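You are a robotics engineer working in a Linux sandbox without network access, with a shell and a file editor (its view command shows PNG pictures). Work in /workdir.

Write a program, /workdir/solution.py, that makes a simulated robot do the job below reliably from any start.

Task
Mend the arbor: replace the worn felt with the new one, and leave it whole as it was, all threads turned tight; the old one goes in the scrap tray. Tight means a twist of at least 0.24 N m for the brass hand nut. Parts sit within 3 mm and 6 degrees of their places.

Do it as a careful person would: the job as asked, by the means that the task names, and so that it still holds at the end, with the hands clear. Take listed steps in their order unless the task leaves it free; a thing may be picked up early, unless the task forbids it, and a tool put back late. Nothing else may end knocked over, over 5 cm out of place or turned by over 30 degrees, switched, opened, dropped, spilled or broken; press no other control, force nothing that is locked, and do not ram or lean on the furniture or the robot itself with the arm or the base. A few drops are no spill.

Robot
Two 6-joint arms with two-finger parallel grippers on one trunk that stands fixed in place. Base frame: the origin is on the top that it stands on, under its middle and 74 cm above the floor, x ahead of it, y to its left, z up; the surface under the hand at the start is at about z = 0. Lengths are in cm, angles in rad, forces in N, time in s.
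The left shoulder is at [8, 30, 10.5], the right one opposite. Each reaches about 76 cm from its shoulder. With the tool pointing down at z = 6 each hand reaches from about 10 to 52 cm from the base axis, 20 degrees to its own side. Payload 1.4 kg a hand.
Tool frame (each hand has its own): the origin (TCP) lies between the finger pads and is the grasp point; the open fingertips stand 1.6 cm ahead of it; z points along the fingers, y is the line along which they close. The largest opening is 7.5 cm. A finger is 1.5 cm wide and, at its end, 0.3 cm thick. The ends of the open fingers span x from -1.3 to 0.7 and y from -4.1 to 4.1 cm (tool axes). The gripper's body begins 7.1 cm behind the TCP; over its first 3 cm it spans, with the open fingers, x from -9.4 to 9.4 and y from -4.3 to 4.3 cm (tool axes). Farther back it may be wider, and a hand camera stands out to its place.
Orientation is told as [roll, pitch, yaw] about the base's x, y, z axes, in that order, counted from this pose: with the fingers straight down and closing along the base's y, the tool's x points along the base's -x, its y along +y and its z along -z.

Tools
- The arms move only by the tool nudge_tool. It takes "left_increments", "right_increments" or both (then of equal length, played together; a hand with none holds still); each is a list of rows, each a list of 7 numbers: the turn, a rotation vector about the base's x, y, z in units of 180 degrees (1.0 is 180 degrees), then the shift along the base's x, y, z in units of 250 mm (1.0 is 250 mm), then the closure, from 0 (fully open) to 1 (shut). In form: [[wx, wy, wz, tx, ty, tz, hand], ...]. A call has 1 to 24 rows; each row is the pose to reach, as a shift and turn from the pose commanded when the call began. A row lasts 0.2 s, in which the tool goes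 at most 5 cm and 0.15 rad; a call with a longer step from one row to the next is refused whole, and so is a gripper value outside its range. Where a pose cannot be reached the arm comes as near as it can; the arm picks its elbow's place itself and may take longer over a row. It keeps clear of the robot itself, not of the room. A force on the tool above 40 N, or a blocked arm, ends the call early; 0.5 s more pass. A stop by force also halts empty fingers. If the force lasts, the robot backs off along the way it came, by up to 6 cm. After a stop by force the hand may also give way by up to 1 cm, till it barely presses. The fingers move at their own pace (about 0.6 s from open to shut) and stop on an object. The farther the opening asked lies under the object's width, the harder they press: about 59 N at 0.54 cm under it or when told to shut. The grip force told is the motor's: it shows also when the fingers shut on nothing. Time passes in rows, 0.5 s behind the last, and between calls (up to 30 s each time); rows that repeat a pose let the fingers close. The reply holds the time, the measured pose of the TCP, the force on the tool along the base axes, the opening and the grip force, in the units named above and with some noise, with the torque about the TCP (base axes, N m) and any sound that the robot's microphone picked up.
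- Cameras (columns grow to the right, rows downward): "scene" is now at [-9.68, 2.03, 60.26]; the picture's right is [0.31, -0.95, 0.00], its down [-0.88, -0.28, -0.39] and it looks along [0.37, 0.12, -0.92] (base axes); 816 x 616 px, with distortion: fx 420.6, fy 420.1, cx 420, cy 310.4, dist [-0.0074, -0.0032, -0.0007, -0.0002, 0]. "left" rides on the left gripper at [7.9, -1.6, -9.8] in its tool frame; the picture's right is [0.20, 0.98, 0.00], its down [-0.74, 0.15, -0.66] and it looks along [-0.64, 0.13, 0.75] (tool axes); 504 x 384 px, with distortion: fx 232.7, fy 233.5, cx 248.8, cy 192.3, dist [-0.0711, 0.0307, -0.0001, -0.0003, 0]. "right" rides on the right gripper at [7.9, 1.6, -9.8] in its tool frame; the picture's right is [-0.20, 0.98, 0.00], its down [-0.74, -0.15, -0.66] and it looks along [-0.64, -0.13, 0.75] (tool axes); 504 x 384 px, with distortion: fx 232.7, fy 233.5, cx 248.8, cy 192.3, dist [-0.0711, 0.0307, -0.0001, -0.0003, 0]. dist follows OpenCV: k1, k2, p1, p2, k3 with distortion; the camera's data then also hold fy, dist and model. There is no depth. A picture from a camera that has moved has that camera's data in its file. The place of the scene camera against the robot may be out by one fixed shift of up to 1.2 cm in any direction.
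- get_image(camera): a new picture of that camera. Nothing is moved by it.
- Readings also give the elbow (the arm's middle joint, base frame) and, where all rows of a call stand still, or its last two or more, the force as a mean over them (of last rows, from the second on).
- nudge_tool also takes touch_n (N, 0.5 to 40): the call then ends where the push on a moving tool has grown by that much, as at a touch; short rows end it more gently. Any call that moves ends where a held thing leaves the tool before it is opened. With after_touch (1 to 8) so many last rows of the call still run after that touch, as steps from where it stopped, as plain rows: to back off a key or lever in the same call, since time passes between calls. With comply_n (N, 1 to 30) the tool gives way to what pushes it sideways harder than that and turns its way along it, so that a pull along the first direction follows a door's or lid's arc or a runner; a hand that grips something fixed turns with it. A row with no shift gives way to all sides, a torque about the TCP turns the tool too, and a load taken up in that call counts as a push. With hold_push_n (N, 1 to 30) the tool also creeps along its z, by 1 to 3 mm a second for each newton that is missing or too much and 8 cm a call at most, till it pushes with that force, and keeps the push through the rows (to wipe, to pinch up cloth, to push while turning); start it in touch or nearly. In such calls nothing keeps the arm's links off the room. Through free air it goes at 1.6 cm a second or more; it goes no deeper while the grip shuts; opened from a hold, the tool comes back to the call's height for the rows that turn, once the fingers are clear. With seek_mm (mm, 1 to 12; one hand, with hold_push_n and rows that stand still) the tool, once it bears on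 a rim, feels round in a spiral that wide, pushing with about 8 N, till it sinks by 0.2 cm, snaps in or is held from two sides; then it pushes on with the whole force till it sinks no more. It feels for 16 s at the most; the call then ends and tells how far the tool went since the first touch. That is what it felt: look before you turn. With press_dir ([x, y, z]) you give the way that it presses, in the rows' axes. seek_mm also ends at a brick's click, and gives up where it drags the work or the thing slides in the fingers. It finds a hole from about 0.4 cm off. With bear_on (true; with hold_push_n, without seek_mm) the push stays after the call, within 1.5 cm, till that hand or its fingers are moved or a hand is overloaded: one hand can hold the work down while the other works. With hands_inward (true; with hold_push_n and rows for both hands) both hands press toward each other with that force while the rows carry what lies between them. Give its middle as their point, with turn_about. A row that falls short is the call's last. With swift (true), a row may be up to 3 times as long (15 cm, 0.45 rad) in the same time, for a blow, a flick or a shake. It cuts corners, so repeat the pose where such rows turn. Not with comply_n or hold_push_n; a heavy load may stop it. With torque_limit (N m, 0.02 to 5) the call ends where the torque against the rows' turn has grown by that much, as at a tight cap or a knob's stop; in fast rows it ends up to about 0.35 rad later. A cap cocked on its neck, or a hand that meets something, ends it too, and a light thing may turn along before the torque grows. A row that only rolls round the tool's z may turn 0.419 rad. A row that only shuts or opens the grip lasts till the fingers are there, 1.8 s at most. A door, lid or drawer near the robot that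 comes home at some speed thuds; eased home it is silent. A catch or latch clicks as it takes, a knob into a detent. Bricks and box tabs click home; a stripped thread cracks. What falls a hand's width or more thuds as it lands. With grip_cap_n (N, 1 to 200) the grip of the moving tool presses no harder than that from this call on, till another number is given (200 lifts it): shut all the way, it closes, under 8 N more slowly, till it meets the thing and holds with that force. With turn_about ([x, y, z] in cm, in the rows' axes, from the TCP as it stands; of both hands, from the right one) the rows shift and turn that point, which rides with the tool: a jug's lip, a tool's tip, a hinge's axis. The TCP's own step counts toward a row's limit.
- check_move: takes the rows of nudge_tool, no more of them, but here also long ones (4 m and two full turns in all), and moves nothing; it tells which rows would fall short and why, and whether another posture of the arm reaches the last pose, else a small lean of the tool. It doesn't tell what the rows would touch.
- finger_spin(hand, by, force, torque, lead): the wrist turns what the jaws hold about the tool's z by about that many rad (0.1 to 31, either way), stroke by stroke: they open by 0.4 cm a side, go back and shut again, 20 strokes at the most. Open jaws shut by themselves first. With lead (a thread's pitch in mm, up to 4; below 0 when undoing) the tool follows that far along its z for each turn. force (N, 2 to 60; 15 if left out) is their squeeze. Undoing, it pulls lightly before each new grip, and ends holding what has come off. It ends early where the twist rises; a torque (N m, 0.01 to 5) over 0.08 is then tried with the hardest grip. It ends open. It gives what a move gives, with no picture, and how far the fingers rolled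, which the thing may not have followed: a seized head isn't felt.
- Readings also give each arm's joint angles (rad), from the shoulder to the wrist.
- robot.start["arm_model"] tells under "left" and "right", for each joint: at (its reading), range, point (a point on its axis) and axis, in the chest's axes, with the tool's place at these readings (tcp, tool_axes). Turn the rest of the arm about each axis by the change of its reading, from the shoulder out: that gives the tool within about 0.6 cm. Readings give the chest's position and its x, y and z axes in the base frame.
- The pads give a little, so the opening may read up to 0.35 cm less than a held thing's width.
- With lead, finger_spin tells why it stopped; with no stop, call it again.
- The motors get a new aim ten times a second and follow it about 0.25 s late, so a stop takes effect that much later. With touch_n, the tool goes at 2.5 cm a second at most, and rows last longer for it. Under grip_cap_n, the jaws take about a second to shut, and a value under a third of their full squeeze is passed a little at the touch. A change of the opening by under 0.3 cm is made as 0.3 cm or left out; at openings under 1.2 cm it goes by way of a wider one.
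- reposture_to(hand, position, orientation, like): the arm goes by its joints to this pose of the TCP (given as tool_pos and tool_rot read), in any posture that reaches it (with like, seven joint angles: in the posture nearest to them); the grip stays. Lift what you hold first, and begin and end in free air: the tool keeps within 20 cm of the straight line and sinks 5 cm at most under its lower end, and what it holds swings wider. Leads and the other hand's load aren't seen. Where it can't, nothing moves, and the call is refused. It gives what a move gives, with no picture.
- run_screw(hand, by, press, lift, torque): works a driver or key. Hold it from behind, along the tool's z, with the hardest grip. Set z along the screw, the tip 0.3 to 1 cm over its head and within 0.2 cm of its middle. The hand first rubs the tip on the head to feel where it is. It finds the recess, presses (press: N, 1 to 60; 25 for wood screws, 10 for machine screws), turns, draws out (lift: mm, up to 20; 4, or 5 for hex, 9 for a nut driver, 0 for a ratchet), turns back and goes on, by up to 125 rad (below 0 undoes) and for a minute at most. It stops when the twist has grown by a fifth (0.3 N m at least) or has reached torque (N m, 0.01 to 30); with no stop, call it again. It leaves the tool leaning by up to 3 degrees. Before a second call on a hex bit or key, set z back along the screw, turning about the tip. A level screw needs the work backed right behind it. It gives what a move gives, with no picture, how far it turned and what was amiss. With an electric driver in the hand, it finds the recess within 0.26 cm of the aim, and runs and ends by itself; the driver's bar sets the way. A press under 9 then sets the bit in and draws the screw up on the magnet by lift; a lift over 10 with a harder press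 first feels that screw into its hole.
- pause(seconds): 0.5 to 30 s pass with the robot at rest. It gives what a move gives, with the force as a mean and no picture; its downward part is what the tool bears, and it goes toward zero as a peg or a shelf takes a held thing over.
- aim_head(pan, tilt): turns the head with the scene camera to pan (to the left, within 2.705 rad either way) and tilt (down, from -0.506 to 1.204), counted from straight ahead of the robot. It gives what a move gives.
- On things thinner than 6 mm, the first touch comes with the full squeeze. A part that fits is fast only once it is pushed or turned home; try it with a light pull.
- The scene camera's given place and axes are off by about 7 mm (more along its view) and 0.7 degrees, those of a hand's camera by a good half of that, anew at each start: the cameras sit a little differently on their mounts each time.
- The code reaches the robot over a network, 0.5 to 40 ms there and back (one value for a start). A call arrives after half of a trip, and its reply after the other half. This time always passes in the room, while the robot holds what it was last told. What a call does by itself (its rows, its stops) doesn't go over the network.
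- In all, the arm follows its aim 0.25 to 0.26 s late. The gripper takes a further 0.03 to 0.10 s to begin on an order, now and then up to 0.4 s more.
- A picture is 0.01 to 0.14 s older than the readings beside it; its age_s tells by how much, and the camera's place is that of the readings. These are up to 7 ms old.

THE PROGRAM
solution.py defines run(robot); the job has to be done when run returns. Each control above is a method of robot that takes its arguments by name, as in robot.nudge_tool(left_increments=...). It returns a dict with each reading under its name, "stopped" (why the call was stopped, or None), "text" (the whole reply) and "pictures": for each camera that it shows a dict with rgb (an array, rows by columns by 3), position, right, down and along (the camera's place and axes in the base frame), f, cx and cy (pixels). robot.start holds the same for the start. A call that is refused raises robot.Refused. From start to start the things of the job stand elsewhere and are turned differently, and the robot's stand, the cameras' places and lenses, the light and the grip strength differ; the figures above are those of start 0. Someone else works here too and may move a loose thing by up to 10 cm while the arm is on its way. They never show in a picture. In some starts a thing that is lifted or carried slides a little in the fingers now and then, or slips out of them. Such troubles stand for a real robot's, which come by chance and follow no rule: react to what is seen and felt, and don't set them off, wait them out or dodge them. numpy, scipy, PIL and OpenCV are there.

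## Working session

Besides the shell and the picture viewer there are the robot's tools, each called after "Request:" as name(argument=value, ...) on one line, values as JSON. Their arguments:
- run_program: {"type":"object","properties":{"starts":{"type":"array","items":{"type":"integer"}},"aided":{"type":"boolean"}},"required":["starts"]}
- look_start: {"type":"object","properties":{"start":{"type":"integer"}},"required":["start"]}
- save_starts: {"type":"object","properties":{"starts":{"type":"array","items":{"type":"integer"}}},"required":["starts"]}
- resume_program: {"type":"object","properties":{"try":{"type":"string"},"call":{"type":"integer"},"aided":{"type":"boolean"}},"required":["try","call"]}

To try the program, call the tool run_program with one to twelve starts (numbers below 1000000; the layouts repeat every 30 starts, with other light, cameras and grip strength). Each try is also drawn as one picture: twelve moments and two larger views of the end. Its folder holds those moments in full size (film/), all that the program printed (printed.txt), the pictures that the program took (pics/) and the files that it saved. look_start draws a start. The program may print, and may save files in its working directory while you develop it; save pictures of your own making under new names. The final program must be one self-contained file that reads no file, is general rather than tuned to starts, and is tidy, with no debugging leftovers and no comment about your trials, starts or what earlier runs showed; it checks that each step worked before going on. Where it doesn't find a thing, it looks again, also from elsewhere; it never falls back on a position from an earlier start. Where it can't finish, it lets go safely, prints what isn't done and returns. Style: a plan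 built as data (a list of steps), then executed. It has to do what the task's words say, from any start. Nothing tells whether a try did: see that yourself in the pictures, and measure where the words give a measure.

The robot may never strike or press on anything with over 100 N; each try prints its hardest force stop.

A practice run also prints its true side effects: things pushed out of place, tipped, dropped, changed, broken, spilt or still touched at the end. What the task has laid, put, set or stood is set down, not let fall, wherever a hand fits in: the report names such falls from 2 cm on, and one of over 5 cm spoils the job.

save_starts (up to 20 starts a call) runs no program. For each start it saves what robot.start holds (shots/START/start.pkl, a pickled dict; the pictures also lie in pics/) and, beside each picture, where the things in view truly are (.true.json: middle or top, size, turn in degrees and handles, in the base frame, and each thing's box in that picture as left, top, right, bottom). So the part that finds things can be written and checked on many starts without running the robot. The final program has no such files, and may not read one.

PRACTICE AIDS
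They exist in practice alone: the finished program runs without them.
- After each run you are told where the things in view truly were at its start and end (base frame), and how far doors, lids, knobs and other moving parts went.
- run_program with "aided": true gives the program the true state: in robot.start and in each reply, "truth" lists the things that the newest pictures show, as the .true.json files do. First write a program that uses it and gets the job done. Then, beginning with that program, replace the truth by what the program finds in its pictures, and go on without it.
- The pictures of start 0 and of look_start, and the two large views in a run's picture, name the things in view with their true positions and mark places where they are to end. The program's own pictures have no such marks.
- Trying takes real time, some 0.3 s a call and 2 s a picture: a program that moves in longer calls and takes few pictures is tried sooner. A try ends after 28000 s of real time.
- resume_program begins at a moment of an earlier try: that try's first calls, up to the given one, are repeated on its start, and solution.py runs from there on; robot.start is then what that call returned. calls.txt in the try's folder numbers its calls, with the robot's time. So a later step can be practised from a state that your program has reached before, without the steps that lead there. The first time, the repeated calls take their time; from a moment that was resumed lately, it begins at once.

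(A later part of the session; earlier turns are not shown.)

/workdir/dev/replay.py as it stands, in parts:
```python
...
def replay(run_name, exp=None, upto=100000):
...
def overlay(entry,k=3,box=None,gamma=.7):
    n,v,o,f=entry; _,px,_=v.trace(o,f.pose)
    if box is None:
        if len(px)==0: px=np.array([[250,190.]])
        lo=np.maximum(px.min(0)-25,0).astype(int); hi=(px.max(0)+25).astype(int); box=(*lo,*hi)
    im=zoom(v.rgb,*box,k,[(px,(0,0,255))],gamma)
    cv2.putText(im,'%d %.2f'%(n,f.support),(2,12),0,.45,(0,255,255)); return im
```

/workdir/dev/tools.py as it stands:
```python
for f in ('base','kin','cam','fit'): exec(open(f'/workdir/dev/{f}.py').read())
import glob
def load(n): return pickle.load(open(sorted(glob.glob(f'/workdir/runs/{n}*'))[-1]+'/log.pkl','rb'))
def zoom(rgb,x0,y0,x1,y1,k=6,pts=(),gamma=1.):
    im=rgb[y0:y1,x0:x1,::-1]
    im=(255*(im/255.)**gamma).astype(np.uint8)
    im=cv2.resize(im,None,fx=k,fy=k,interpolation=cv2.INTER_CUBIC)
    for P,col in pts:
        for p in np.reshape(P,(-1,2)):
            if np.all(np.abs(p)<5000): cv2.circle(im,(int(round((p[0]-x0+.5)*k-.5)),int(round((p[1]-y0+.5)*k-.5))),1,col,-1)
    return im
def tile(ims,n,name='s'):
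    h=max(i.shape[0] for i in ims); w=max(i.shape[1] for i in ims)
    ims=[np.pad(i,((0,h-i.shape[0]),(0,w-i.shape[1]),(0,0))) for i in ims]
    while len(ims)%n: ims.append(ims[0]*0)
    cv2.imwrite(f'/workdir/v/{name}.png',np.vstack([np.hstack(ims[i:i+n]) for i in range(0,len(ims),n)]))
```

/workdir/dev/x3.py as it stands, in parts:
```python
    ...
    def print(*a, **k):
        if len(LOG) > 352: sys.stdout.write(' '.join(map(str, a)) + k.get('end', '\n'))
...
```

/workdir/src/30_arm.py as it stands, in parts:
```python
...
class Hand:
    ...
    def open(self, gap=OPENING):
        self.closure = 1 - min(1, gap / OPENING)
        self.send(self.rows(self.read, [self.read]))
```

```bash
cd /workdir; cat src/20_vision.py src/25_find.py
```

```text
# ---------------------------------------------------------------- seeing

Fit = namedtuple('Fit', 'pose support count')  # support is the share of the count of outline points that lie on an edge
GAMMA = 2.
USUAL_BRIGHTNESS = 80


def take_picture(robot, camera):
    """A new picture; that of a dark camera is made as bright as is usual."""
    picture = robot.get_image(camera=camera)['pictures'][camera]
    gain = max(1., USUAL_BRIGHTNESS / robot.start['pictures'][camera]['rgb'].mean())
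    return {**picture, 'rgb': gain * picture['rgb']}


def camera_pose(picture):
    axes = np.array([picture['right'], picture['down'], picture['along']], float).T
    return Pose(np.array(picture['position'], float), square_up(axes))


class View:
    """A picture with the place of its camera, the tint of the mat in it, and a mask of the pixels that count."""

    def __init__(self, picture, pose=None, mat=None):
        self.picture, self.rgb, self.mat = picture, np.ascontiguousarray(picture['rgb']), mat
        self.pose = camera_pose(picture) if pose is None else pose
        self.focal = np.array([picture['f'], picture.get('fy', picture['f'])], float)
        self.centre = np.array([picture['cx'], picture['cy']], float)
        self.dist = np.array(picture.get('dist', np.zeros(5)), float)
        self.open = np.zeros(self.rgb.shape[:2], np.uint8)
        self.open[3:-3, 3:-3] = 1

    def from_pose(self, pose):
        other = copy(self)
        other.pose = pose
        return other

    def pixel(self, points):
        local = (np.asarray(points, float) - self.pose.p) @ self.pose.R
        x, y = (np.clip(local[..., i] / np.maximum(local[..., 2], 1e-3), -2.5, 2.5) for i in (0, 1))
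        k1, k2, p1, p2, k3 = self.dist
        r2 = np.minimum(x * x + y * y, 2.5)
        scale = 1 + r2 * (k1 + r2 * (k2 + r2 * k3))
        return self.centre + self.focal * np.stack([x * scale + 2 * p1 * x * y + p2 * (r2 + 2 * x * x),
                                                    y * scale + p1 * (r2 + 2 * y * y) + 2 * p2 * x * y], -1)

    @staticmethod
    def sample(image, pixels):
        pixels = pixels.astype(np.float32)
        return cv2.remap(image, pixels[..., 0], pixels[..., 1], cv2.INTER_LINEAR)

    def shows(self, pixels):
        u, v = np.moveaxis(np.round(pixels).astype(int), -1, 0)
        return self.open[np.clip(v, 0, self.open.shape[0] - 1), np.clip(u, 0, self.open.shape[1] - 1)] > 0

    def in_field(self, points):
        local = self.pose.inverse(points)
        return points[np.abs(local[:, :2]).max(1) < 2 * local[:, 2]]

    def cover(self, points, margin=2, convex=True):
        """Leave out what the body with these corners hides."""
        corners = np.round(self.pixel(points[self.pose.inverse(points)[:, 2] > 0.5])).astype(np.int32)
        if len(corners) > 2:
            corners = cv2.convexHull(corners) if convex else corners
            cv2.fillPoly(self.open, [corners], 0)
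            cv2.polylines(self.open, [corners], True, 0, 2 * margin + 1)

    @cached_property
    def tint(self):
        """Log brightness, red against green, and blue against green."""
        red, green, blue = cv2.split(np.log(cv2.GaussianBlur(self.rgb.astype(np.float32), (0, 0), 0.7) + 4))
        return np.dstack([(red + green + blue) / 3, red - green, blue - green])

    def commonest_tint(self, points):
        pixels = self.pixel(points)
        tints = self.sample(self.tint, pixels[self.shows(pixels)][:, None])[:, 0]
        alike = np.abs(tints[::7, None, 1:] - tints[:, 1:]).max(2) < 0.03
        return np.median(tints[alike[alike.sum(1).argmax()]], 0)

    @cached_property
    def gradient(self):
        light = (self.rgb.astype(np.float32) / 255) ** GAMMA
        red, green, blue = cv2.split(cv2.GaussianBlur(light, (0, 0), 0.6))
        grey = (red + green + blue) / 3
        channels = np.dstack([grey, 1.5 * (red - green), 1.5 * (blue - (red + green) / 2)])
        level = 8 * GAMMA * (cv2.GaussianBlur(grey, (0, 0), 9) + 0.02)[..., None]
        return [cv2.Sobel(channels, cv2.CV_32F, dx, 1 - dx) / level for dx in (1, 0)]

    def edge_strength(self, pixels, normals):
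        gx, gy = (self.sample(g, pixels) for g in self.gradient)
        nx, ny = normals.T[:, :, None, None].astype(np.float32)
        return np.maximum(np.linalg.norm(gx * nx + gy * ny, axis=2) - 0.7 * np.linalg.norm(gy * nx - gx * ny, axis=2), 0)

    def trace(self, outline, pose):
        """The outline's visible points, with their pixels and normals in the picture."""
        edges = outline(pose.inverse(self.pose.p))
        points = pose(edges[:, :3])
        pixels = self.pixel(points)
        along = unit(self.pixel(points + 0.01 * edges[:, 3:] @ pose.R.T) - pixels)
        seen = self.shows(pixels)
        return points[seen], pixels[seen], np.c_[-along[:, 1], along[:, 0]][seen]

    def nearest_edges(self, pixels, normals, reach):
        """For each point: how far along its normal the likeliest edge lies, and how clear that edge is."""
        steps = np.arange(-reach, reach + 0.01, 0.5)
        across = pixels[:, None] + steps[None, :, None] * normals[:, None]
        aside = np.c_[-normals[:, 1], normals[:, 0]][:, None]
        edge = sum(self.edge_strength(across + k * aside, normals) for k in (-1, 0, 1)) / 3
        inner = edge[:, 1:-1]
        score = ((inner >= edge[:, :-2]) & (inner > edge[:, 2:])) * np.sqrt(inner) * np.exp(-1.4 * (steps[1:-1] / reach) ** 2)
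        best, rows = score.argmax(1) + 1, np.arange(len(pixels))
        a, b, c = (edge[rows, best + k] for k in (-1, 0, 1))
        offset = steps[best] + 0.25 * np.clip((a - c) / np.minimum(a - 2 * b + c, -1e-9), -1, 1)
        return offset, (score.max(1) > 0) * np.clip((b - 0.012) / 0.03, 0, 1)

    def slide(self, outline, pose, radius):
        """The shift of the outline in the picture that suits the edges best, and its score."""
        _, pixels, normals = self.trace(outline, pose)
        if len(pixels) < 12:
            return np.zeros(2), 0.
        span = np.arange(-radius, radius + 1.)
        shifts = np.stack(np.meshgrid(span, span), -1).reshape(-1, 2)
        score = np.minimum(self.edge_strength(pixels[:, None] + shifts, normals), 0.06).mean(0) / 0.06
        return shifts[score.argmax()], score.max()

    def slid(self, outline, pose, radius):
        """The pose moved across the view by that shift, and its score."""
        shift, score = self.slide(outline, pose, radius)
        depth = self.pose.inverse(self.trace(outline, pose)[0].mean(0))[2] if score else 0.
        return pose.moved(self.pose.R[:, :2] @ (shift / self.focal * depth)), score

    def jacobian(self, points, pivot):
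        """Change of the points' pixels with a shift and a turn about the pivot."""
        moves = [np.broadcast_to(axis, points.shape) for axis in np.eye(3)] + [np.cross(axis, points - pivot) for axis in np.eye(3)]
        return np.stack([(self.pixel(points + 1e-4 * move) - self.pixel(points)) / 1e-4 for move in moves], -1)

    def fit(self, outline, expected, spread, start=None, pivot=None, reaches=(4, 3, 2, 2)):
        """Lay an outline on the picture's edges; spread is how far its shift and turn may be from the expected."""
        pivot = expected.p if pivot is None else pivot
        pose = expected if start is None else start
        prior = np.diag(1 / np.asarray(spread, float) ** 2)
        for reach in reaches:
            points, pixels, normals = self.trace(outline, pose)
            if len(points) < 12:
                return Fit(pose, 0., len(points))
            offset, clear = self.nearest_edges(pixels, normals, reach)
            hub = (pose @ expected.inverse)(pivot)
            astray = np.r_[hub - pivot, expected.way_to(pose)[1]]
            slope = np.einsum('ni,nij->nj', normals, self.jacobian(points, hub))
            step = np.zeros(6)
            for width in (reach, reach / 2, reach / 3, reach / 4):
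                weighted = slope.T * clear / (1 + ((offset - slope @ step) / width) ** 2) ** 2
                step = np.linalg.solve(weighted @ slope + prior, weighted @ offset - prior @ astray)
            pose = pose.moved(step[:3], step[3:], hub)
        return Fit(pose, float(np.mean((clear > 0.3) & (np.abs(offset - slope @ step) < 0.9))), len(points))


class Patches(View):
    """A view whose picture tells how like one colour each pixel is."""

    def __init__(self, view, colour):
        self.likeness = np.exp(-0.5 * (((view.tint - view.mat - colour.tint) / colour.tolerance) ** 4).sum(2)).astype(np.float32)
        super().__init__({**view.picture, 'rgb': np.dstack([255 * self.likeness] * 3)}, view.pose)
        self.open = view.open

    def share(self, points):
        """The mean likeness over each row of points, of which half at least should be in sight."""
        pixels = self.pixel(points)
        seen = self.shows(pixels)
        return (self.sample(self.likeness, pixels) * seen).sum(1) / np.maximum(seen.sum(1), points.shape[1] / 2)

    def lack(self, points):
        """The share of the points that are in sight and have another colour."""
        pixels = self.pixel(points)
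        return np.mean((1 - self.sample(self.likeness, pixels[None])[0]) * self.shows(pixels))

    def filling(self, corners):
        """How much greater the likeness is on the body with these corners than round it."""
        body = cv2.fillConvexPoly(np.zeros_like(self.open), cv2.convexHull(np.round(self.pixel(corners)).astype(np.int32)), 1)
        near, far = (cv2.dilate(body, np.ones((size, size), np.uint8)) for size in (3, 13))
        return cv2.mean(self.likeness, body & self.open)[0] - cv2.mean(self.likeness, (far - near) & self.open)[0]


def spread(shift, tilt, yaw=None, height=None):
    return [shift, shift, shift if height is None else height, tilt, tilt, tilt if yaw is None else yaw]


def best_of(fits):
    return max(fits, key=lambda fit: fit.support, default=Fit(None, 0., 0))


def fit_arbor_afresh(view, stack, expected):
    """Find the arbor's plate and its top separately, then fit the whole."""
    plate, top = arbor_outline(stack, high=2), arbor_outline(stack, low=8)
    tries = [(view.slide(plate, pose, 14), pose) for pose in (expected.moved(0, turn * UP) for turn in np.linspace(-0.15, 0.15, 7))]
    (plate_shift, _), pose = max(tries, key=lambda found: found[0][1])
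    hub = pose([0, 0, SPINDLE_TOP])
    slopes, shifts = [], []
    for outline, shift in ((plate, plate_shift), (top, view.slide(top, pose, 30)[0])):
        points = view.trace(outline, pose)[0][::6]
        slopes.append(view.jacobian(points, hub).reshape(-1, 6))
        shifts.append(np.tile(shift, len(points)))
    slope, shift = np.vstack(slopes), np.concatenate(shifts)
    loose = spread(1., 0.08)
    step = np.linalg.solve(slope.T @ slope / 9 + np.diag(1 / np.square(loose)), slope.T @ shift / 9)
    return view.fit(arbor_outline(stack), pose, loose, pose.moved(step[:3], step[3:], hub), hub, (6, 5, 4, 3, 2, 2))


def cover_hand(view, tool, gap):
    for side in (-1, 1):
        corner = np.vstack([FINGER_EDGE, [[0.6, 2.7, -7], [-8, 0, -7]]])
        view.cover(tool((corner + [0, gap / 2, 0]) * [1, side, 1]), convex=False)
    view.cover(tool([[x, y, z] for x in (-9, 1) for y in (-6.4, 6.4) for z in (-6.2, -9)]))


def cover_part(view, part, pose):
    view.cover(pose(np.vstack([circle(0, 0, z, part.radius, 24)[:, :3] for z in (0, -part.wall)])))


def fit_camera_mount(picture, told, gap):
    """The hand camera's place on the tool, from where the fingers show in its picture."""
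    view, fingers, tool = View(picture, told), finger_outline(gap), upright([0, 0, 0])
    guesses = [view.slid(fingers, tool.moved(depth * told.R[:, 2]), 24) for depth in np.linspace(-1.8, 1.8, 13)]
    guesses.sort(key=lambda guess: -guess[1])
    best = best_of(view.fit(fingers, tool, spread(0.4, 0.006), guess, told.p, (6, 4, 3, 2, 2)) for guess, _ in guesses[:3])
    return best._replace(pose=best.pose.inverse @ told)


# How a thing that stands level is searched for: points that have its colour and points that have not, its outline,
# the turns and the step to try, and the least support to believe.
Looks = namedtuple('Looks', 'colour inside outside outline yaws step least')
# A way in which a loose part can lie: the tilts to try, how far a fit may stray, and what it takes to believe it.
Attitude = namedtuple('Attitude', 'tilts play least_agreement least_shown')
FLAT = Attitude([0.], spread(0.7, 0.01, height=0.3), 0.95, 0.45)
ON_EDGE = Attitude([np.pi / 2], spread(0.7, 0.02, 0.25, 0.3), 1.1, 0.7)
LEANING = Attitude([0.25, 0.6, 1.], spread(0.7, 0.15, height=0.3), 1.15, 0.7)
BENCH = (-4., 42.), (-24., 41.)  # the work area before the robot, in x and y


def arbor_looks(stack):
    x, y, z = PLATE
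    return Looks(BLUE, rectangle(x - 0.6, y - 0.6, z, 6), rectangle(x + 1, y + 1, z / 2, 6), arbor_outline(stack),
                 np.radians(np.arange(-90, 90, 10)), 0.6, 0.55)


TRAY_LOOKS = Looks(ORANGE, rectangle(*(TRAY - [0.6, 0.6, 0]), 8, 0.5), rectangle(*(TRAY + [0.8, 0.8, 0]), 8), tray_outline,
                   np.radians(np.arange(-90, 90, 10)), 0.6, 0.55)
LEAFLET_LOOKS = Looks(PAPER, leaflet_border(-1., 10), leaflet_border(1.2, 10), lambda eye: leaflet_border(),
                      np.radians(np.arange(-60, 61, 4)), 1., 0.4)


def peaks(places, scores):
    """The numbers of the few best places that lie well apart."""
    scores = scores.copy()
    for _ in range(5):
        if np.any(scores > 0.3):
            best = scores.argmax()
            yield best
            scores[np.linalg.norm(places - places[best], axis=1) < 2.5] = 0


def likely_places(view, looks, area):
    """Level poses in this area of the bench at which the picture has the thing's colour, the best first."""
    places, patches = grid(*area, looks.step), Patches(view, looks.colour)
    scores = np.zeros((len(looks.yaws), len(places)))
    for score, yaw in zip(scores, looks.yaws):
        for sign, points in ((1, looks.inside), (-1, looks.outside)):
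            score += sign * patches.share(places[:, None] + upright([0, 0, 0], yaw)(points[:, :3]))
    for best in peaks(places, scores.max(0)):
        yield upright(places[best], looks.yaws[scores[:, best].argmax()]), scores[:, best].max()


def find(view, looks, area):
    """The level pose of a thing in this area of the bench, or None."""
    best, best_score = None, 2 * looks.least
    for guess, score in likely_places(view, looks, area):
        start = view.slid(looks.outline, guess, 8)[0]
        fit = view.fit(looks.outline, guess, spread(2 * looks.step, 0.01, 0.15, 0.6), start, reaches=(5, 4, 3, 2, 2))
        if fit.support > looks.least and fit.count >= 40 and fit.support + score > best_score:
            best, best_score = levelled(fit.pose), fit.support + score
    return best


def blobs(view, part, area, taken):
    """Places at which the picture has a patch of about a part's size, however the part may lie."""
    places = grid(*area, 0.35, part.height / 2)
    for other, room in (([0, 0, 0], MAST[0][1] + 1), *((place, 2) for place in taken)):
        places = places[apart(places, other) > room]
    places = places[view.shows(view.pixel(places))]
    if not len(places):
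        return places
    ray = unit(places - view.pose.p)
    across = unit(np.cross(ray, view.pose.R[:, 1]))
    facing = np.stack([across, np.cross(ray, across)], 1)
    core, body, beside = (view.share(places[:, None] + circle(0, 0, 0, share * part.radius, 12)[:, :2] @ facing)
                          for share in (0.48, 0.8, 1.35))
    return places[list(peaks(places, (core + body) / 2 - beside))]


def brought_down(part, pose, eye):
    """The pose, moved along the line of sight until the part rests on the mat."""
    ray = eye - middle_of(part, pose)
    return pose.moved(-ray / ray[2] * rims_of(part, pose)[:, 2].min())


def lay_outline(view, patches, part, place, attitude):
    """Fits for a part that shows at this place and lies in this attitude, any way round and either way up.

    A tilted outline is first laid on the patch of the part's colour, which has fewer edges to mislead it.
    """
    outline, eye, flat = lying_outline(part), view.pose.p, attitude is FLAT
    reach = int(np.clip(0.4 * view.focal[0] * part.radius / np.linalg.norm(place - eye), 5, 14))
    yaws = np.linspace(0, 2 * np.pi, 1 if flat else 12, endpoint=False)
    axes = [rotation(yaw * UP) @ rotation(tilt * SIDEWAYS) for yaw in yaws for tilt in attitude.tilts]
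    guesses = [brought_down(part, Pose(place + part.wall / 2 * R[:, 2], R), eye) for R in axes]
    starts = [brought_down(part, (view if flat else patches).slid(outline, guess, reach)[0], eye) for guess in guesses]
    for start in sorted(starts, key=lambda start: -patches.filling(rims_of(part, start)))[:6]:
        middle = middle_of(part, start)
        rough = start if flat else patches.fit(outline, start, attitude.play, None, middle, (8, 6, 4)).pose
        fit = view.fit(outline, start, attitude.play, rough, middle, (4, 3, 2, 2))
        yield fit
        if part.boss:
            yield view.fit(outline, brought_down(part, turned_over(part, fit.pose), eye), attitude.play, None, middle, (4, 3, 2, 2))


def merit_of(fit, patches, part, attitude):
    """How well a fit agrees with the picture and with the mat under it; 0 if not well enough."""
    rims, facing = rims_of(part, fit.pose), unit(fit.pose.inverse(patches.pose.p))[2]
    face = fit.pose(circle(0, 0, 0 if facing > 0 else -part.wall, 0.75 * part.radius, 16)[:, :3])
    agreement, shown = fit.support + patches.filling(rims), patches.shows(patches.pixel(rims)).mean()
    if fit.support < 0.5 or fit.count < 36 or agreement < attitude.least_agreement or shown < attitude.least_shown:
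        return 0
    if not part.boss and (patches.share(face[None])[0] < 0.3 or abs(facing) < 0.3 and attitude is not FLAT):
        return 0  # only its face tells a plain disc from other things
    return agreement + 0.25 * min(0, rims[:, 2].min() + 0.25) + 0.05 * (part.boss > 0 > facing) - 0.05 * (attitude is not FLAT)


def find_part(view, part, area, taken, props, attitudes):
    """The pose of a loose part in this area of the bench, or None. Props are the solids that it could lean on."""
    patches = Patches(view, part.colour)
    best, best_merit = None, 0
    for attitude, place in product(attitudes, blobs(patches, part, area, taken)):
        if attitude is not FLAT and best and best.support > 0.85:
            break
        if attitude is not LEANING or min(distance(solid, place) for solid in props) < part.radius + 1:
            for fit in lay_outline(view, patches, part, place, attitude):
                merit = merit_of(fit, patches, part, attitude)
                if merit > best_merit:
                    best, best_merit = fit, merit
    if not best:
        return None
    pose = brought_down(part, best.pose, view.pose.p) if rims_of(part, best.pose)[:, 2].min() < 0 else best.pose
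    return pose if part.boss or pose.R[2, 2] > 0 else turned_over(part, pose)


def apart(a, b):
    return np.linalg.norm((np.asarray(a) - b)[..., :2], axis=-1)


def around(place, reach):
    return tuple((middle - reach, middle + reach) for middle in place[:2])
```

```bash
cd /workdir; cat src/30_arm.py src/40_route.py; cat dev/wrap.py; cat dev/replay.py; cat /tmp/rp.py
```

```text
# ---------------------------------------------------------------- the left arm

class Trouble(Exception):
    """Something did not go as it should."""


class Slip(Trouble):
    """The part has left the fingers."""


class Askew(Trouble):
    """The part has to be laid down and taken anew."""


class Unseen(Askew):
    """The hand's camera does not show the arbor where it should be."""


class Jammed(Trouble):
    """The nut has stopped without locking."""


class OutOfReach(Trouble):
    """The hand cannot get to a place."""


def damped_solve(matrices, vectors):
    across = matrices.transpose(0, 2, 1)
    return np.linalg.solve(across @ matrices + 0.1 * np.eye(6), across @ vectors[..., None])[..., 0]


def in_steps(poses, length, angle):
    """The poses, with so many between them that no step shifts or turns by more than this."""
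    path = poses[:1]
    for start, end in zip(poses, poses[1:]):
        shift, turn = start.way_to(end)
        count = int(np.ceil(max(np.linalg.norm(shift) / length, np.linalg.norm(turn) / angle, 1e-6)))
        path += [start.moved(shift * k / count, turn * k / count) for k in range(1, count + 1)]
    return path


class Chain:
    """Kinematics of the arm, for many postures at once."""

    def __init__(self, start):
        model = start['arm_model']['left']
        chest = Pose(np.array(start['chest position']), np.array(start['chest axes']).T)
        self.used = np.linalg.norm(model['axis'], axis=1) > 0.5
        self.rest = np.array(model['at'])[self.used]
        self.low, self.high = np.array(model['range'])[self.used].T
        self.points = chest(model['point'])[self.used]
        axes = np.array(model['axis'])[self.used] @ chest.R.T
        self.axes = axes / np.linalg.norm(axes, axis=1, keepdims=True)
        self.tool = chest @ Pose(np.array(model['tcp']), square_up(np.array(model['tool_axes']).T))

    def forward(self, angles):
        """The tool's places and axes, and how they change with each joint."""
        shift, R = np.zeros((len(angles), 3)), np.tile(np.eye(3), (len(angles), 1, 1))
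        points, axes = [], []
        for point, axis, angle in zip(self.points, self.axes, (angles - self.rest).T):
            points.append(R @ point + shift)
            axes.append(R @ axis)
            R = R @ rotation(angle[:, None] * axis)
            shift = points[-1] - R @ point
        places = R @ self.tool.p + shift
        slopes = np.concatenate([np.cross(axes, places - points), axes], 2).transpose(1, 2, 0)
        return places, R @ self.tool.R, slopes

    def misfit(self, angles, places, axes):
        now, now_axes, slopes = self.forward(angles)
        return np.c_[places - now, Rotation.from_matrix(axes @ now_axes.transpose(0, 2, 1)).as_rotvec()], slopes

    def bearing(self, places):
        return heading(places - self.points[0])

    def inverse(self, places, axes, offsets=0., margin=-1.):
        """Joint angles for tool poses that point about downward, and whether they meet them.

        Where a joint comes within the margin of its end, the tool keeps its place and leans.
        """
        bearing, low, high = self.bearing(places), self.low + margin, self.high - margin
        angles = np.tile(self.rest, (len(places), 1))
        angles[:, 0], angles[:, 5] = -bearing, wrap(heading(-axes[:, :, 0]) - bearing)
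        weight = np.repeat([1., 3.], 3)
        for _ in range(30):
            error, slopes = self.misfit(angles + offsets, places, axes)
            slopes *= weight[:, None]
            step = damped_solve(slopes, error * weight)
            free = np.where(step > 0, angles < high, angles > low)
            step = damped_solve(slopes * free[:, None], error * weight)
            angles = np.clip(angles + step / np.maximum(1, np.abs(step).max(1, keepdims=True) / 0.5), low, high)
            if np.abs(step).max() < 1e-5:
                break
        return angles, (np.linalg.norm(error[:, :3], axis=1) < 0.1) & (np.linalg.norm(error[:, 3:], axis=1) < 0.15)


class Hand:
    """The left hand. Its poses are true ones: sightings of the arbor teach it how its readings are off."""
    DOUBT = np.r_[np.radians([1.5, 1.5, 1.5, 2.5, 2.5, 2.5]), 0.4, 0.4, 0.4]  # of the joints' readings and the arm's place
    NOISE = np.repeat([0.08, 0.005], 3)  # of a sighting's shift and turn
    DITHER = np.outer([12, 12, -9, -9, 6, 6, -4, -4, 2, 0], [1, 1, -1, 1, 1, 1]) / 1000
    ROWS = 24

    def __init__(self, robot):
        self.robot, self.chain = robot, Chain(robot.start)
        self.joint_offsets, self.base_offset, self.sightings = np.zeros(6), np.zeros(3), []
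        self.take(robot.start)
        self.closure, self.mat = 1 - min(1, self.gap / OPENING), None
        self.told_mount = self.mount = self.read.inverse @ camera_pose(robot.start['pictures']['left'])

    def take(self, reply):
        axes = Rotation.from_euler('xyz', reply['left_tool_rot']).as_matrix() @ TOOL_DOWN
        self.read = Pose(np.array(reply['left_tool_pos']), axes)
        self.gap, self.force, self.moment = reply['left_finger_gap'], np.array(reply['left_force']), np.array(reply['left_moment'])

    @property
    def joints(self):
        return self.chain.inverse(self.read.p[None], self.read.R[None])[0]

    @property
    def tool(self):
        return self.tool_at(self.joints)

    def tool_at(self, joints):
        places, axes, _ = self.chain.forward(joints + self.joint_offsets)
        return Pose(places[0] + self.base_offset, axes[0])

    def joints_for(self, places, axes):
        """The joint readings at these poses, and whether they are within reach."""
        return self.chain.inverse(places - self.base_offset, axes, self.joint_offsets, 0.025)

    def nearest(self, pose):
        return self.tool_at(self.joints_for(pose.p[None], pose.R[None])[0])

    def as_read(self, poses, dither=False):
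        """The readings at these poses. A dying shake of the joints at the end frees them of their friction."""
        angles, _ = self.joints_for(np.array([pose.p for pose in poses]), np.array([pose.R for pose in poses]))
        if dither:
            angles = np.vstack([angles, angles[-1] + self.DITHER])
        return [Pose(*pose) for pose in zip(*self.chain.forward(angles)[:2])]

    def learn(self, true_tool):
        """Refit the offsets to all sightings, with this one of where the tool is now."""
        self.sightings.append((self.joints[0], *true_tool))
        angles, places, axes = (np.array(column) for column in zip(*self.sightings))
        trust = 1 / self.NOISE / max(1, len(angles) / 6) ** 0.5
        for _ in range(3):
            offsets = np.r_[self.joint_offsets, self.base_offset]
            error, slopes = self.chain.misfit(angles + self.joint_offsets, places - self.base_offset, axes)
            slopes = np.concatenate([slopes, np.tile(np.eye(6, 3), (len(angles), 1, 1))], 2)
            matrix = np.vstack([*(slopes * trust[:, None]), np.diag(1 / self.DOUBT)])
            offsets += np.linalg.lstsq(matrix, np.r_[(error * trust).ravel(), -offsets / self.DOUBT], rcond=None)[0]
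            self.joint_offsets, self.base_offset = offsets[:6], offsets[6:]

    def picture(self):
        picture = take_picture(self.robot, 'left')
        self.read = camera_pose(picture) @ self.told_mount.inverse
        return picture

    def look(self):
        """A new view from the hand, without what the hand itself hides."""
        view = View(self.picture(), self.tool @ self.mount, self.mat)
        cover_hand(view, self.tool, self.gap)
        return view

    def rows(self, origin, readings):
        ways = (origin.way_to(reading) for reading in readings)
        return [[*map(float, turn / np.pi), *map(float, shift / 25), float(self.closure)] for shift, turn in ways]

    def can_follow(self, poses):
        rows = self.rows(self.read, self.as_read(poses[::-1 - len(poses) // self.ROWS][::-1]))
        return 'fall short' not in self.robot.check_move(left_increments=rows)['text']

    def send(self, rows, **options):
        reply = self.robot.nudge_tool(left_increments=rows, **options)
        self.take(reply)
        if 'left the tool' in reply['text']:
            raise Slip('the part slipped out of the fingers')
        return reply['stopped']

    def follow(self, poses, pace=3., dither=False, **options):
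        """Go through the poses in straight lines, at so many cm a row. Returns why it stopped early."""
        path = in_steps([self.tool, *poses], pace, 0.144)
        readings = in_steps([self.read, *self.as_read(path[1:], dither)], 4.8, 0.149)
        for first in range(0, len(readings) - 1, self.ROWS):
            stopped = self.send(self.rows(readings[first], readings[first + 1:first + 1 + self.ROWS]), **options)
            if stopped:
                return stopped
        return None

    def go(self, *poses, **options):
        stopped = self.follow(poses, **options)
        if stopped:
            raise Trouble(f'the arm was stopped ({stopped})')

    def rise(self, height, **options):
        self.go(self.tool.moved(height * UP), **options)

    def shut(self, force):
        self.closure = 1.
        self.send(self.rows(self.read, [self.read]), grip_cap_n=force)

    def open(self, gap=OPENING):
        self.closure = 1 - min(1, gap / OPENING)
        self.send(self.rows(self.read, [self.read]))


# ---------------------------------------------------------------- keeping clear

Solid = namedtuple('Solid', 'pose half rounding')  # a box by half its sides, widened sideways by the rounding
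WIDE_BERTH = 4.5
SEARCHES = (2.4, 500), (1.8, 1500), (1., 2000)  # margins, with the numbers of waypoints
TRAVEL_HEIGHTS = 7.5, 17.2
ROLL_LIMIT = 1.93
LEVERS = np.array([1, 1, 1, 5, 10])  # the length that each of a station's numbers counts for
WRIST, WRIST_RADIUS = np.array([-4.4, 0, -16.6]), 4.


def post(place, height, radius):
    return Solid(upright([*place[:2], 0]), np.array([0, 0, height]), radius)


def box(pose, middle, half):
    return Solid(pose @ upright(middle), np.array(half, float), 0.)


BEYOND_BENCH = box(upright([0, BENCH[1][1] + 5, 0]), [20, 20, 0], [40, 20, 30])


def distance(solid, points):
    out = np.abs(solid.pose.inverse(points)) - solid.half
    beside = np.linalg.norm(np.maximum(out[..., :2], 0), axis=-1) + np.minimum(out[..., :2].max(-1), 0)
    return np.maximum(beside - solid.rounding, out[..., 2])


def hand_shape(gap):
    """Points on the fingers, the gripper's body and the camera, in the tool frame."""
    points = []
    for z in (1.6, 0.8, 0., -1.2, -2.7, -4., -5.2):
        far = np.interp(z, [-6.4, -2.7, 1.6], [-9.4, -4.4, -0.7])
        thick = np.interp(z, [-5.4, -1.2, 1.6], [2.5, 0.75, 0.3])
        points += [[x, side * (gap / 2 + y), z] for x in np.linspace(far, 0.6, 3) for y in (0, thick) for side in (-1, 1)]
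    half = max(5., gap / 2 + 2.6)
    points += [[x, y, -6.4] for x in np.linspace(-9.4, 0.8, 6) for y in np.linspace(-half, half, 7)]
    points += list(rectangle(5.1, half, -10, 5)[:, :3] - [4.3, 0, 0])
    points += [[8.8 + x, -1.8 + y, -10.8 + z] for x, y, z in product((-6, -4, -2, 0, 1.8), (-1.8, 0, 1.8), (-1.8, 1.8))]
    return np.array(points)


class Router:
    """Ways for the hand among solids. A station is x, y, z, the tool's roll against the arm's bearing, and its lean."""

    def __init__(self, hand, shape, solids):
        self.hand, self.shape, self.solids = hand, shape, solids

    def axes(self, stations):
        return pointing_down(self.hand.chain.bearing(stations[:, :3]) + stations[:, 3], stations[:, 4])

    def poses(self, stations):
        return [Pose(*pose) for pose in zip(stations[:, :3], self.axes(stations))]

    def station(self, pose):
        return np.r_[pose.p, wrap(heading(-pose.R[:, 0]) - self.hand.chain.bearing(pose.p)), np.arcsin(pose.R[2, 0])]

    def reachable(self, stations):
        return self.hand.joints_for(stations[:, :3], self.axes(stations))[1]

    def points(self, stations):
        return stations[:, None, :3] + self.shape @ self.axes(stations).transpose(0, 2, 1)

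    def wrists(self, stations):
        """The middles of balls that hold the wrist's motors, one of which stands out away from the shoulder."""
        axes = self.axes(stations)
        middles, back = stations[:, :3] + axes @ WRIST, -axes[:, :, 2]
        across = unit(np.cross(UP, middles - self.hand.chain.points[0]))
        outward = unit(np.cross(across, back))
        return middles[:, None] + np.stack([-4 * back, 0 * back, 3.5 * outward, 7 * outward, 7.4 * np.cross(outward, across)], 1)

    def clearance(self, stations):
        points = np.concatenate([self.points(stations), self.wrists(stations)], 1)
        radii = np.where(np.arange(points.shape[1]) < len(self.shape), 0, WRIST_RADIUS)
        return np.min([(distance(solid, points) - radii).min(1) for solid in self.solids], 0)

    @staticmethod
    def apart(a, b):
        return np.linalg.norm((a - b) * LEVERS, axis=-1)

    def between(self, a, b, step):
        return np.linspace(a, b, 2 + int(self.apart(a, b) / step))[1:]

    def waypoints(self, ends, count):
        low, high = TRAVEL_HEIGHTS
        corners = [*ends[:, :2].min(0) - 9, low, -ROLL_LIMIT, 0], [*ends[:, :2].max(0) + 9, high, ROLL_LIMIT, 0]
        above = [[*end[:2], z, end[3], lean] for end in ends for z in np.linspace(low, high, 7) for lean in {0, end[4].round(1)}]
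        beside = [np.r_[point[:3], end[3:]] for end in ends for radius in (3, 6) for point in circle(*end[:3], radius, 10)]
        stations = np.vstack([above, beside, np.linspace(*ends, 8)[1:-1], np.random.default_rng(0).uniform(*corners, (count, 5))])
        stations = stations[self.clearance(stations) > 0]
        return stations[self.reachable(stations)]

    def route(self, goal):
        """Poses along a short and roomy way to the goal, or None."""
        ends = np.array([self.station(self.hand.tool), goal])
        way = next(filter(None, (self.search(ends, *search) for search in SEARCHES)), None)
        return way and self.poses(np.vstack([self.between(a, b, 3.) for a, b in zip(way, way[1:])]))

    def search(self, ends, margin, count):
        """Stations from one end to the other. Near the ends the way may be as tight as they are."""
        tight = self.clearance(ends) - 0.2

        def crowding(stations):
            room, from_ends = self.clearance(stations), self.apart(stations[:, None], ends)
            needed = np.minimum(margin, (tight + 0.15 * np.maximum(0, from_ends - 6)).min(1))
            return np.where(room < needed, np.inf, 1 + 40 * np.maximum(0, 1 - room / WIDE_BERTH) ** 4)

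        def toll(a, b):
            stations = self.between(a, b, 1.)
            weight = crowding(stations).mean()
            if weight < np.inf and np.all(self.reachable(stations) | (self.apart(stations, ends[0]) < 3)):
                return self.apart(a, b) * weight
            return np.inf

        nodes = np.vstack([ends, self.waypoints(ends, count)])
        lengths, weights = self.apart(nodes[:, None], nodes), crowding(nodes)
        cost = np.where(lengths < 15, (1 + lengths + 0.05 * lengths ** 2) * (weights[:, None] + weights), np.inf)
        way = cheapest_way(cost, lambda a, b: toll(*nodes[[a, b]]) < np.inf)
        return way and straightened(list(nodes[way]), toll)


def cheapest_way(cost, is_clear):
    """The nodes of the cheapest way from node 0 to node 1; a leg is checked only once a way would take it."""
    checked = set()
    for _ in range(200):
        before = dijkstra(cost, indices=1, return_predecessors=True)[1]
        if before[0] < 0:
            break
        way = [0]
        while way[-1] != 1:
            way.append(before[way[-1]])
        legs = set(zip(way, way[1:]))
        blocked = [leg for leg in legs - checked if not is_clear(*leg)]
        if not blocked:
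            return way
        checked |= legs
        for a, b in blocked:
            cost[a, b] = cost[b, a] = np.inf
    return None


def straightened(way, toll):
    """The way without the corners that can be cut at no cost."""
    kept = way[:1]
    for corner, after in zip(way[1:], way[2:]):
        if toll(kept[-1], after) > 1.02 * (toll(kept[-1], corner) + toll(corner, after)):
            kept.append(corner)
    return kept + way[-1:]


# ======== development wrapper
import pickle, time, traceback, sys
np.set_printoptions(precision=2, suppress=True, linewidth=200)
LOG, TRACE, TRUTH = [], [], {}
RESUME = None
UNDO = False
DROPS, DROP_RATE = 2, 0.014
def say(*a):
    TRACE.append(' '.join(str(x) for x in a))
class Logged:
    def __init__(s, robot):
        s.robot, s.start, s.Refused = robot, robot.start, robot.Refused
        s.old = pickle.load(open(RESUME[0], 'rb'))[:RESUME[1] + 1] if RESUME else []
        if s.old: s.start = s.old[0][2]
        LOG.append(('start', {}, s.start))
    def maybe_drop(s, kw):
        job, rows = JOBS[0] if JOBS else None, kw['left_increments']
        if 'rng' not in vars(s): s.rng, s.drops = np.random.default_rng(), 0
        if job and job.held and job.held not in job.stack and s.drops < DROPS and rows[-1][6] == 1 and len(rows) > 1 and job.hand.tool.p[2] > 2:
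            hits = np.flatnonzero(s.rng.random(len(rows)) < DROP_RATE * (0.3 if np.linalg.norm(rows[-1][3:6]) < 0.08 else 1))
            if len(hits):
                k = hits[0]; s.drops += 1
                new = [list(r) for r in rows[:k + 3]]
                for r in new[k:]: r[6] = max(0, 1 - (job.hand.gap + 1.2) / 7.5)
                r = s.robot.nudge_tool(left_increments=new)
                r = s.robot.pause(seconds=1.); r['text'] += '\nDROPPED: the held thing left the tool'; r['stopped'] = 'left the tool'
                return r
        return s.robot.nudge_tool(**kw)
    def __getattr__(s, name):
        def call(**kw):
            if len(LOG) < len(s.old):
                assert s.old[len(LOG)][0] == name, (len(LOG), name, s.old[len(LOG)][0]); r = s.old[len(LOG)][2]
            else: r = s.maybe_drop(kw) if name == 'nudge_tool' else getattr(s.robot, name)(**kw)
            LOG.append((name, kw, r))
            for t in r.get('truth', []): TRUTH[t['name']] = t
            if name == 'nudge_tool':
                rows = kw['left_increments']; e = np.array(rows[-1])
                extra = [l for l in r['text'].split('\n') if not l.startswith(('right', 'left_', 'chest', 'head', 't:', 'left joints'))]
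                say(' ' * DEPTH[0], '#%d' % (len(LOG) - 1), 't%.0f' % r['t'], 'n%d' % len(rows), 'd', e[3:6] * 25, 'w%.2f' % (e[2] * np.pi), '->', np.array(r['left_tool_pos']), 'yaw%.3f' % r['left_tool_rot'][2], 'F', r['left_force'], 'Mz', r['left_moment'][2], 'gap', r['left_finger_gap'], *extra)
            elif name == 'get_image':
                tr = [(t['name'][:5], t['centre'], t['tilt']) for t in r.get('truth', []) if t['name'] in ('brass hand nut', 'steel flange', 'worn felt', 'new felt')]
                if tr != LAST[0]: say(' ' * DEPTH[0], '#%d' % (len(LOG) - 1), 'pic', kw['camera'], [t for t in tr if t not in LAST[0]])
                else: say(' ' * DEPTH[0], '#%d' % (len(LOG) - 1), 'pic', kw['camera'])
                LAST[0] = tr
            elif name == 'check_move' and 'short' in r['text']: say(' ' * DEPTH[0], 'check', r['text'][:130])
            return r
        return call
DEPTH, LAST, FITS = [0], [[]], []
def brief(x):
    if isinstance(x, Part): return x.name
    if isinstance(x, Pose): return '%s tilt%s' % (x.p, np.degrees(x.R[:2, 2]).round(1))
    if isinstance(x, (tuple, list)) and len(x) < 5: return '(' + ','.join(brief(y) for y in x) + ')'
    if isinstance(x, np.ndarray): return str(x) if x.size < 7 else 'array'
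    if isinstance(x, float): return '%.2f' % x
    return str(x) if isinstance(x, (int, str, bool, np.bool_, type(None))) else '.'
def traced(cls, name, quiet):
    f = getattr(cls, name)
    def g(self, *a, **k):
        if not quiet: say(' ' * DEPTH[0] + name, *map(brief, a))
        DEPTH[0] += 1; n = len(FITS)
        try: r = f(self, *a, **k)
        except Trouble as e:
            if not getattr(e, 'said', 0): say(' ' * DEPTH[0], 'TROUBLE in', name, e, FITS[n:][-3:]); e.said = 1
            raise
        finally: DEPTH[0] -= 1
        if name == 'check_grasp': say(' ' * DEPTH[0] + ' grasp', brief(self.grasp), FITS[n:][-3:])
        elif name == 'sight_arbor': say(' ' * DEPTH[0] + ' arbor', brief(self.arbor.inverse @ r), FITS[n:][-3:], 'tool', self.hand.tool.p)
        elif name == 'gauge': say(' ' * DEPTH[0] + ' gauge %.2f' % self.stack.get(a[0], -1), max(FITS[n + 1:]), 'of', len(FITS) - n - 1)
        elif r is not None and name != 'steer': say(' ' * DEPTH[0] + name, '=', brief(r))
        return r
    setattr(cls, name, g)
for _n, _f in list(vars(Job).items()):
    if type(_f).__name__ == 'function' and _n not in ('__init__', 'solids', 'router', 'tool_for', 'on_axis', 'cover_known', 'overviews', 'spot_tray', 'confirm', 'in_tray', 'is_hooked', 'is_seated', 'regauge', 'locate', 'bare_place', 'overview', 'aim_over_spindle', 'cover_held', 'views', 'try_travel', 'rise_to', 'spot', 'check_bench', 'free_places', 'fetch'):
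        traced(Job, _n, _n in ('check_grasp', 'sight_arbor', 'steer', 'gauge', 'let_go', 'grip'))
JOBS = []
_init = Job.__init__
def _noted_init(self, r): _init(self, r); JOBS.append(self)
Job.__init__ = _noted_init
_fit = View.fit
def _logged_fit(self, outline, *a, **k):
    r = _fit(self, outline, *a, **k); FITS.append((round(r.support, 2), r.count)); SHOWN.append((len(LOG) - 1, self, outline, r)) if KEEP else None
    return r
View.fit = _logged_fit; SHOWN, KEEP = [], False
_find_part = find_part
def find_part(*a, **k):
    n = len(FITS); r = _find_part(*a, **k)
    if len(FITS) > n and (r or a[-1][-1] is not FLAT): say(' ' * DEPTH[0] + ' find', a[1].name, r and '%s axis%s' % (middle_of(a[1], r), r.R[:, 2]), sorted(FITS[n:])[::-1][:3], len(FITS) - n)
    return r
_run = run
def run(robot):
    t = time.time()
    try:
        _run(Logged(robot))
        if UNDO and JOBS[0].is_seated(NUT) and NEW_FELT in JOBS[0].stack:
            job = JOBS[0]; say('UNDO TEST'); job.robot.pause(seconds=5); job.regrip_nut(job.roll, HARDEST_GRIP); ms = []; y0 = TRUTH.get('brass hand nut', {}).get('yaw'); job.hand.rise(0.8, pace=.3)
            for _ in range(18):
                job.turn_nut(0.02); ms.append(job.hand.moment[2])
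                if ms[-1] < -0.5: break
            job.hand.picture(); print('undo', min(ms), len(ms), 'nut', y0, TRUTH.get('brass hand nut', {}).get('yaw'), 'twists', sum(l.lstrip().startswith('twist_nut =') for l in TRACE)); job.let_go(); job.withdraw()
    except Exception: say(traceback.format_exc()); print(traceback.format_exc()[-200:])
    finally:
        if not KEEP:
            pickle.dump(LOG, open('log.pkl', 'wb')); open('trace.txt', 'w').write('\n'.join(TRACE) + '\n')
        print('calls', len(LOG), 'real', round(time.time() - t), 'cpu', round(time.process_time()), 'troubles', [l.strip()[:90] for l in TRACE if 'TROUBLE' in l][:6])
# usage: exec, then replay('010_start2'[, experiment]) ; fills SHOWN/TRACE
import glob,sys
def replay(run_name, exp=None, upto=100000):
    G=globals()
    files=sorted(glob.glob('/workdir/src/[1-5]*.py'))+[f'/workdir/dev/{exp}.py'] if exp else sorted(glob.glob('/workdir/src/*.py'))
    for f in files+['/workdir/dev/wrap.py']: exec(compile(open(f).read(),f,'exec'),G)
    G['KEEP']=True; G['RESUME']=(sorted(glob.glob(f'/workdir/runs/{run_name}*'))[0]+'/log.pkl',upto)
    class End(BaseException): pass
    class R:
        start=None; Refused=type('Refused',(Exception,),{})
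        def __getattr__(s,n): raise End()
    try: G['run'](R())
    except End: pass
_s=open('/workdir/dev/tools.py').read(); exec(_s[_s.index('def zoom'):])
def overlay(entry,k=3,box=None,gamma=.7):
    n,v,o,f=entry; _,px,_=v.trace(o,f.pose)
    if box is None:
        if len(px)==0: px=np.array([[250,190.]])
        lo=np.maximum(px.min(0)-25,0).astype(int); hi=(px.max(0)+25).astype(int); box=(*lo,*hi)
    im=zoom(v.rgb,*box,k,[(px,(0,0,255))],gamma)
    cv2.putText(im,'%d %.2f'%(n,f.support),(2,12),0,.45,(0,255,255)); return im
import sys
exec(open('/workdir/dev/replay.py').read())
replay(sys.argv[1],upto=int(sys.argv[2])); print('\n'.join(l[:200] for l in TRACE[-int(sys.argv[3]):]))
```

```bash
cd /workdir; ls runs | tail -30; ls runs/057_start2003* | head -30; grep -n "" runs/057_start2003*/printed.txt | head -60
```

```text
052_start32
052_start33
052_start34
052_start35
052_start36
052_start37
052_start38
052_start39
052_start40
052_start41
056_start1004
056_start1013
056_start1030
056_start1032
056_start1038
056_start1045
056_start1047
056_start1048
057_start1002
057_start1032
057_start2000
057_start2001
057_start2002
057_start2003
057_start2004
057_start2005
057_start2006
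057_start2007
057_start2008
057_start2009
calls.txt
film
film.png
log.pkl
pics
printed.txt
solution.py
trace.txt
1:put the new felt on the spindle: the part slipped out of the fingers
2:put the new felt on the spindle: the new felt lies askew in the fingers
3:put the new felt on the spindle: the new felt lies askew in the fingers
4:put the new felt on the spindle: the new felt lies askew in the fingers
5:put the new felt on the spindle: the new felt lies askew in the fingers
6:put the new felt on the spindle: the new felt lies askew in the fingers
7:put the new felt on the spindle: the new felt lies askew in the fingers
8:put the new felt on the spindle: the new felt lies askew in the fingers
9:put the new felt on the spindle: the new felt lies askew in the fingers
10:put the new felt on the spindle: the new felt lies askew in the fingers
11:put the new felt on the spindle: the new felt lies askew in the fingers
12:put the new felt on the spindle: the new felt lies askew in the fingers
13:put the new felt on the spindle: the new felt lies askew in the fingers
14:put the new felt on the spindle: the new felt lies askew in the fingers
15:put the new felt on the spindle: the new felt lies askew in the fingers
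16:Not done: put the new felt on the spindle; put the flange back; screw the nut down; tighten the nut; take the hand away
17:calls 222 real 623 cpu 52 troubles ['TROUBLE in travel the part slipped out of the fingers []', 'TROUBLE in check_grasp the new felt lies askew in the fingers [(0.36, 96), (0.29, 95), (0.', 'TROUBLE in check_grasp the new felt lies askew in the fingers [(0.36, 96), (0.34, 94), (0.', 'TROUBLE in check_grasp the new felt lies askew in the fingers [(0.33, 96), (0.34, 95), (0.', 'TROUBLE in check_grasp the new felt lies askew in the fingers [(0.33, 96), (0.34, 95), (0.', 'TROUBLE in check_grasp the new felt lies askew in the fingers [(0.32, 96), (0.35, 95), (0.']
```

```bash
cd /workdir; grep -n "#15[5-9]\|#16\|#17[0-9] \|pick\|TROUBLE\|find\|come_" runs/057_start2003/trace.txt | sed -n '/#15[5-9]/,$p' | head -60 | cut -c1-220
cat > /tmp/o1.py <<'E'
exec(open('/workdir/dev/replay.py').read())
replay('057_start2003',upto=174)
es=[e for e in SHOWN if e[0]==173]
print(len(es),[round(e[3].support,2) for e in es])
ims=[]
for e in [es[0],max(es,key=lambda e:e[3].support)]:
    e[1].rgb=np.clip(e[1].rgb,0,255).astype(np.uint8)
    ims.append(overlay(e,3,(130,120,400,384)))
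cv2.imwrite('/tmp/o1.png',np.hstack(ims))
E
python3 /tmp/o1.py
```

```text
273:   #155 t283 n1 d [ 1.22 -2.2  -0.06] w0.08 -> [20.01  8.75 17.15] yaw-1.045 F [-2.4, 3.2, -3.9] Mz -0.03 gap 7.51
274:   #156 pic left [('new f', [15.7, 14.8, 1.9], 14)]
277:  #157 pic left
279: #158 pic left
280: #159 pic scene
281: find new felt [15.74 14.68  1.97] axis[-0.01  0.25  0.97] [(0.94, 122), (0.94, 122), (0.93, 122)] 77
282:pick_up new felt
283:  #160 t286 n1 d [0. 0. 0.] w0.00 -> [20.02  8.74 17.16] yaw-1.046 F [-0.8, 1.0, -0.8] Mz -0.04 gap 7.51
284: come_to_pick new felt
285:  come_above array . array
286:    #162 t292 n20 d [-4.04  7.21 -8.93] w1.97 -> [16.15 15.84  8.45] yaw0.925 F [2.3, -0.2, 0.5] Mz -0.08 gap 7.51
287:  come_above = .
288: come_to_pick = ([15.65 14.56  3.99  1.93  0.  ],0.80)
289:   #163 pic left
290:   find brass hand nut [ 7.94 12.26  1.21] axis[-0.  0.  1.] [(0.62, 104), (0.41, 148)] 2
291:   find new felt [15.9  14.57  1.95] axis[-0.01  0.24  0.97] [(0.95, 119), (0.95, 118), (0.94, 119)] 38
292:   #164 t296 n13 d [-0.13  0.02 -2.48] w0.00 -> [15.94 15.87  5.74] yaw0.936 F [0.2, -1.0, 1.3] Mz 0.02 gap 7.51
293:   #165 pic left
294:   find new felt [15.94 14.54  1.94] axis[-0.01  0.24  0.97] [(0.96, 118), (0.95, 118), (0.95, 118)] 38
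295:   #166 t300 n11 d [ 0.11 -0.05  0.22] w-0.01 -> [16.02 15.83  5.98] yaw0.930 F [0.2, 0.2, -0.2] Mz -0.02 gap 7.51
296:   #167 pic left
297:   find new felt [15.94 14.54  1.94] axis[-0.01  0.24  0.97] [(0.96, 118), (0.95, 118), (0.93, 118)] 38
298:  #168 t302 n4 d [ 0.    0.02 -2.02] w-0.00 -> [16.13 15.81  4.1 ] yaw0.930 F [-0.4, 0.0, 0.6] Mz 0.03 gap 7.51
299:  #169 pic left
300:  find new felt [15.96 14.5   1.95] axis[-0.02  0.24  0.97] [(0.92, 118), (0.92, 118), (0.91, 118)] 38
301:  #170 t304 n1 d [-0.08 -0.02 -0.1 ] w-0.00 -> [15.99 15.81  3.95] yaw0.930 F [0.8, 0.7, 0.1] Mz -0.02 gap 7.51
302:   #171 t306 n1 d [0. 0. 0.] w0.00 -> [15.99 15.84  3.96] yaw0.929 F [0.1, 0.5, 0.6] Mz 0.01 gap 5.48
303:  #172 t308 n5 d [ 0.04 -0.04  4.51] w0.00 -> [15.99 15.82  8.18] yaw0.931 F [-0.3, -0.6, -1.7] Mz 0.0 gap 5.48
304:   #173 pic left [('new f', [15.6, 14.7, 6.1], 14)]
305:   TROUBLE in check_grasp the new felt lies askew in the fingers [(0.36, 96), (0.29, 95), (0.3, 94)]
307: come_over array 0.00 array
308:  come_above array . array
309:    #175 t315 n23 d [ 3.12  5.52 -0.75] w-2.36 -> [19.21 21.26  7.78] yaw-1.440 F [1.8, -3.4, 2.2] Mz 0.06 gap 5.48
310:  come_above = .
311: come_over = [19. 20.  0.]
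312:   #176 pic left [('new f', [18.8, 19.6, 5.8], 9)]
313:   TROUBLE in check_grasp the new felt lies askew in the fingers [(0.36, 96), (0.34, 94), (0.28, 95)]
315: come_over array 0.00 array
316:  come_above array . array
317:    #178 t317 n1 d [ 0.03 -0.   -0.33] w0.00 -> [19.14 21.23  7.44] yaw-1.436 F [2.1, -0.2, 2.1] Mz -0.04 gap 5.48
318:  come_above = .
319: come_over = [19. 20.  0.]
320:   #179 pic left [('new f', [18.8, 19.6, 5.5], 9)]
321:   TROUBLE in check_grasp the new felt lies askew in the fingers [(0.33, 96), (0.34, 95), (0.29, 95)]
323: come_over array 0.00 array
324:  come_above array . array
326:  come_above = .
327: come_over = [19. 20.  0.]
329:   TROUBLE in check_grasp the new felt lies askew in the fingers [(0.33, 96), (0.34, 95), (0.28, 95)]
331: come_over array 0.00 array
332:  come_above array . array
334:  come_above = .
335: come_over = [19. 20.  0.]
337:   TROUBLE in check_grasp the new felt lies askew in the fingers [(0.32, 96), (0.35, 95), (0.29, 95)]
339: come_over array 0.00 array
340:  come_above array . array
342:  come_above = .
343: come_over = [19. 20.  0.]
345:   TROUBLE in check_grasp the new felt lies askew in the fingers [(0.35, 96), (0.33, 95), (0.29, 95)]
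347: come_over array 0.00 array
put the new felt on the spindle: the part slipped out of the fingers
put the new felt on the spindle: the new felt lies askew in the fingers
calls 175 real 27 cpu 28 troubles ['TROUBLE in travel the part slipped out of the fingers []', 'TROUBLE in check_grasp the new felt lies askew in the fingers [(0.36, 96), (0.29, 95), (0.']
11 [0.39, 0.32, 0.39, 0.39, 0.32, 0.27, 0.33, 0.35, 0.36, 0.29, 0.3]
```

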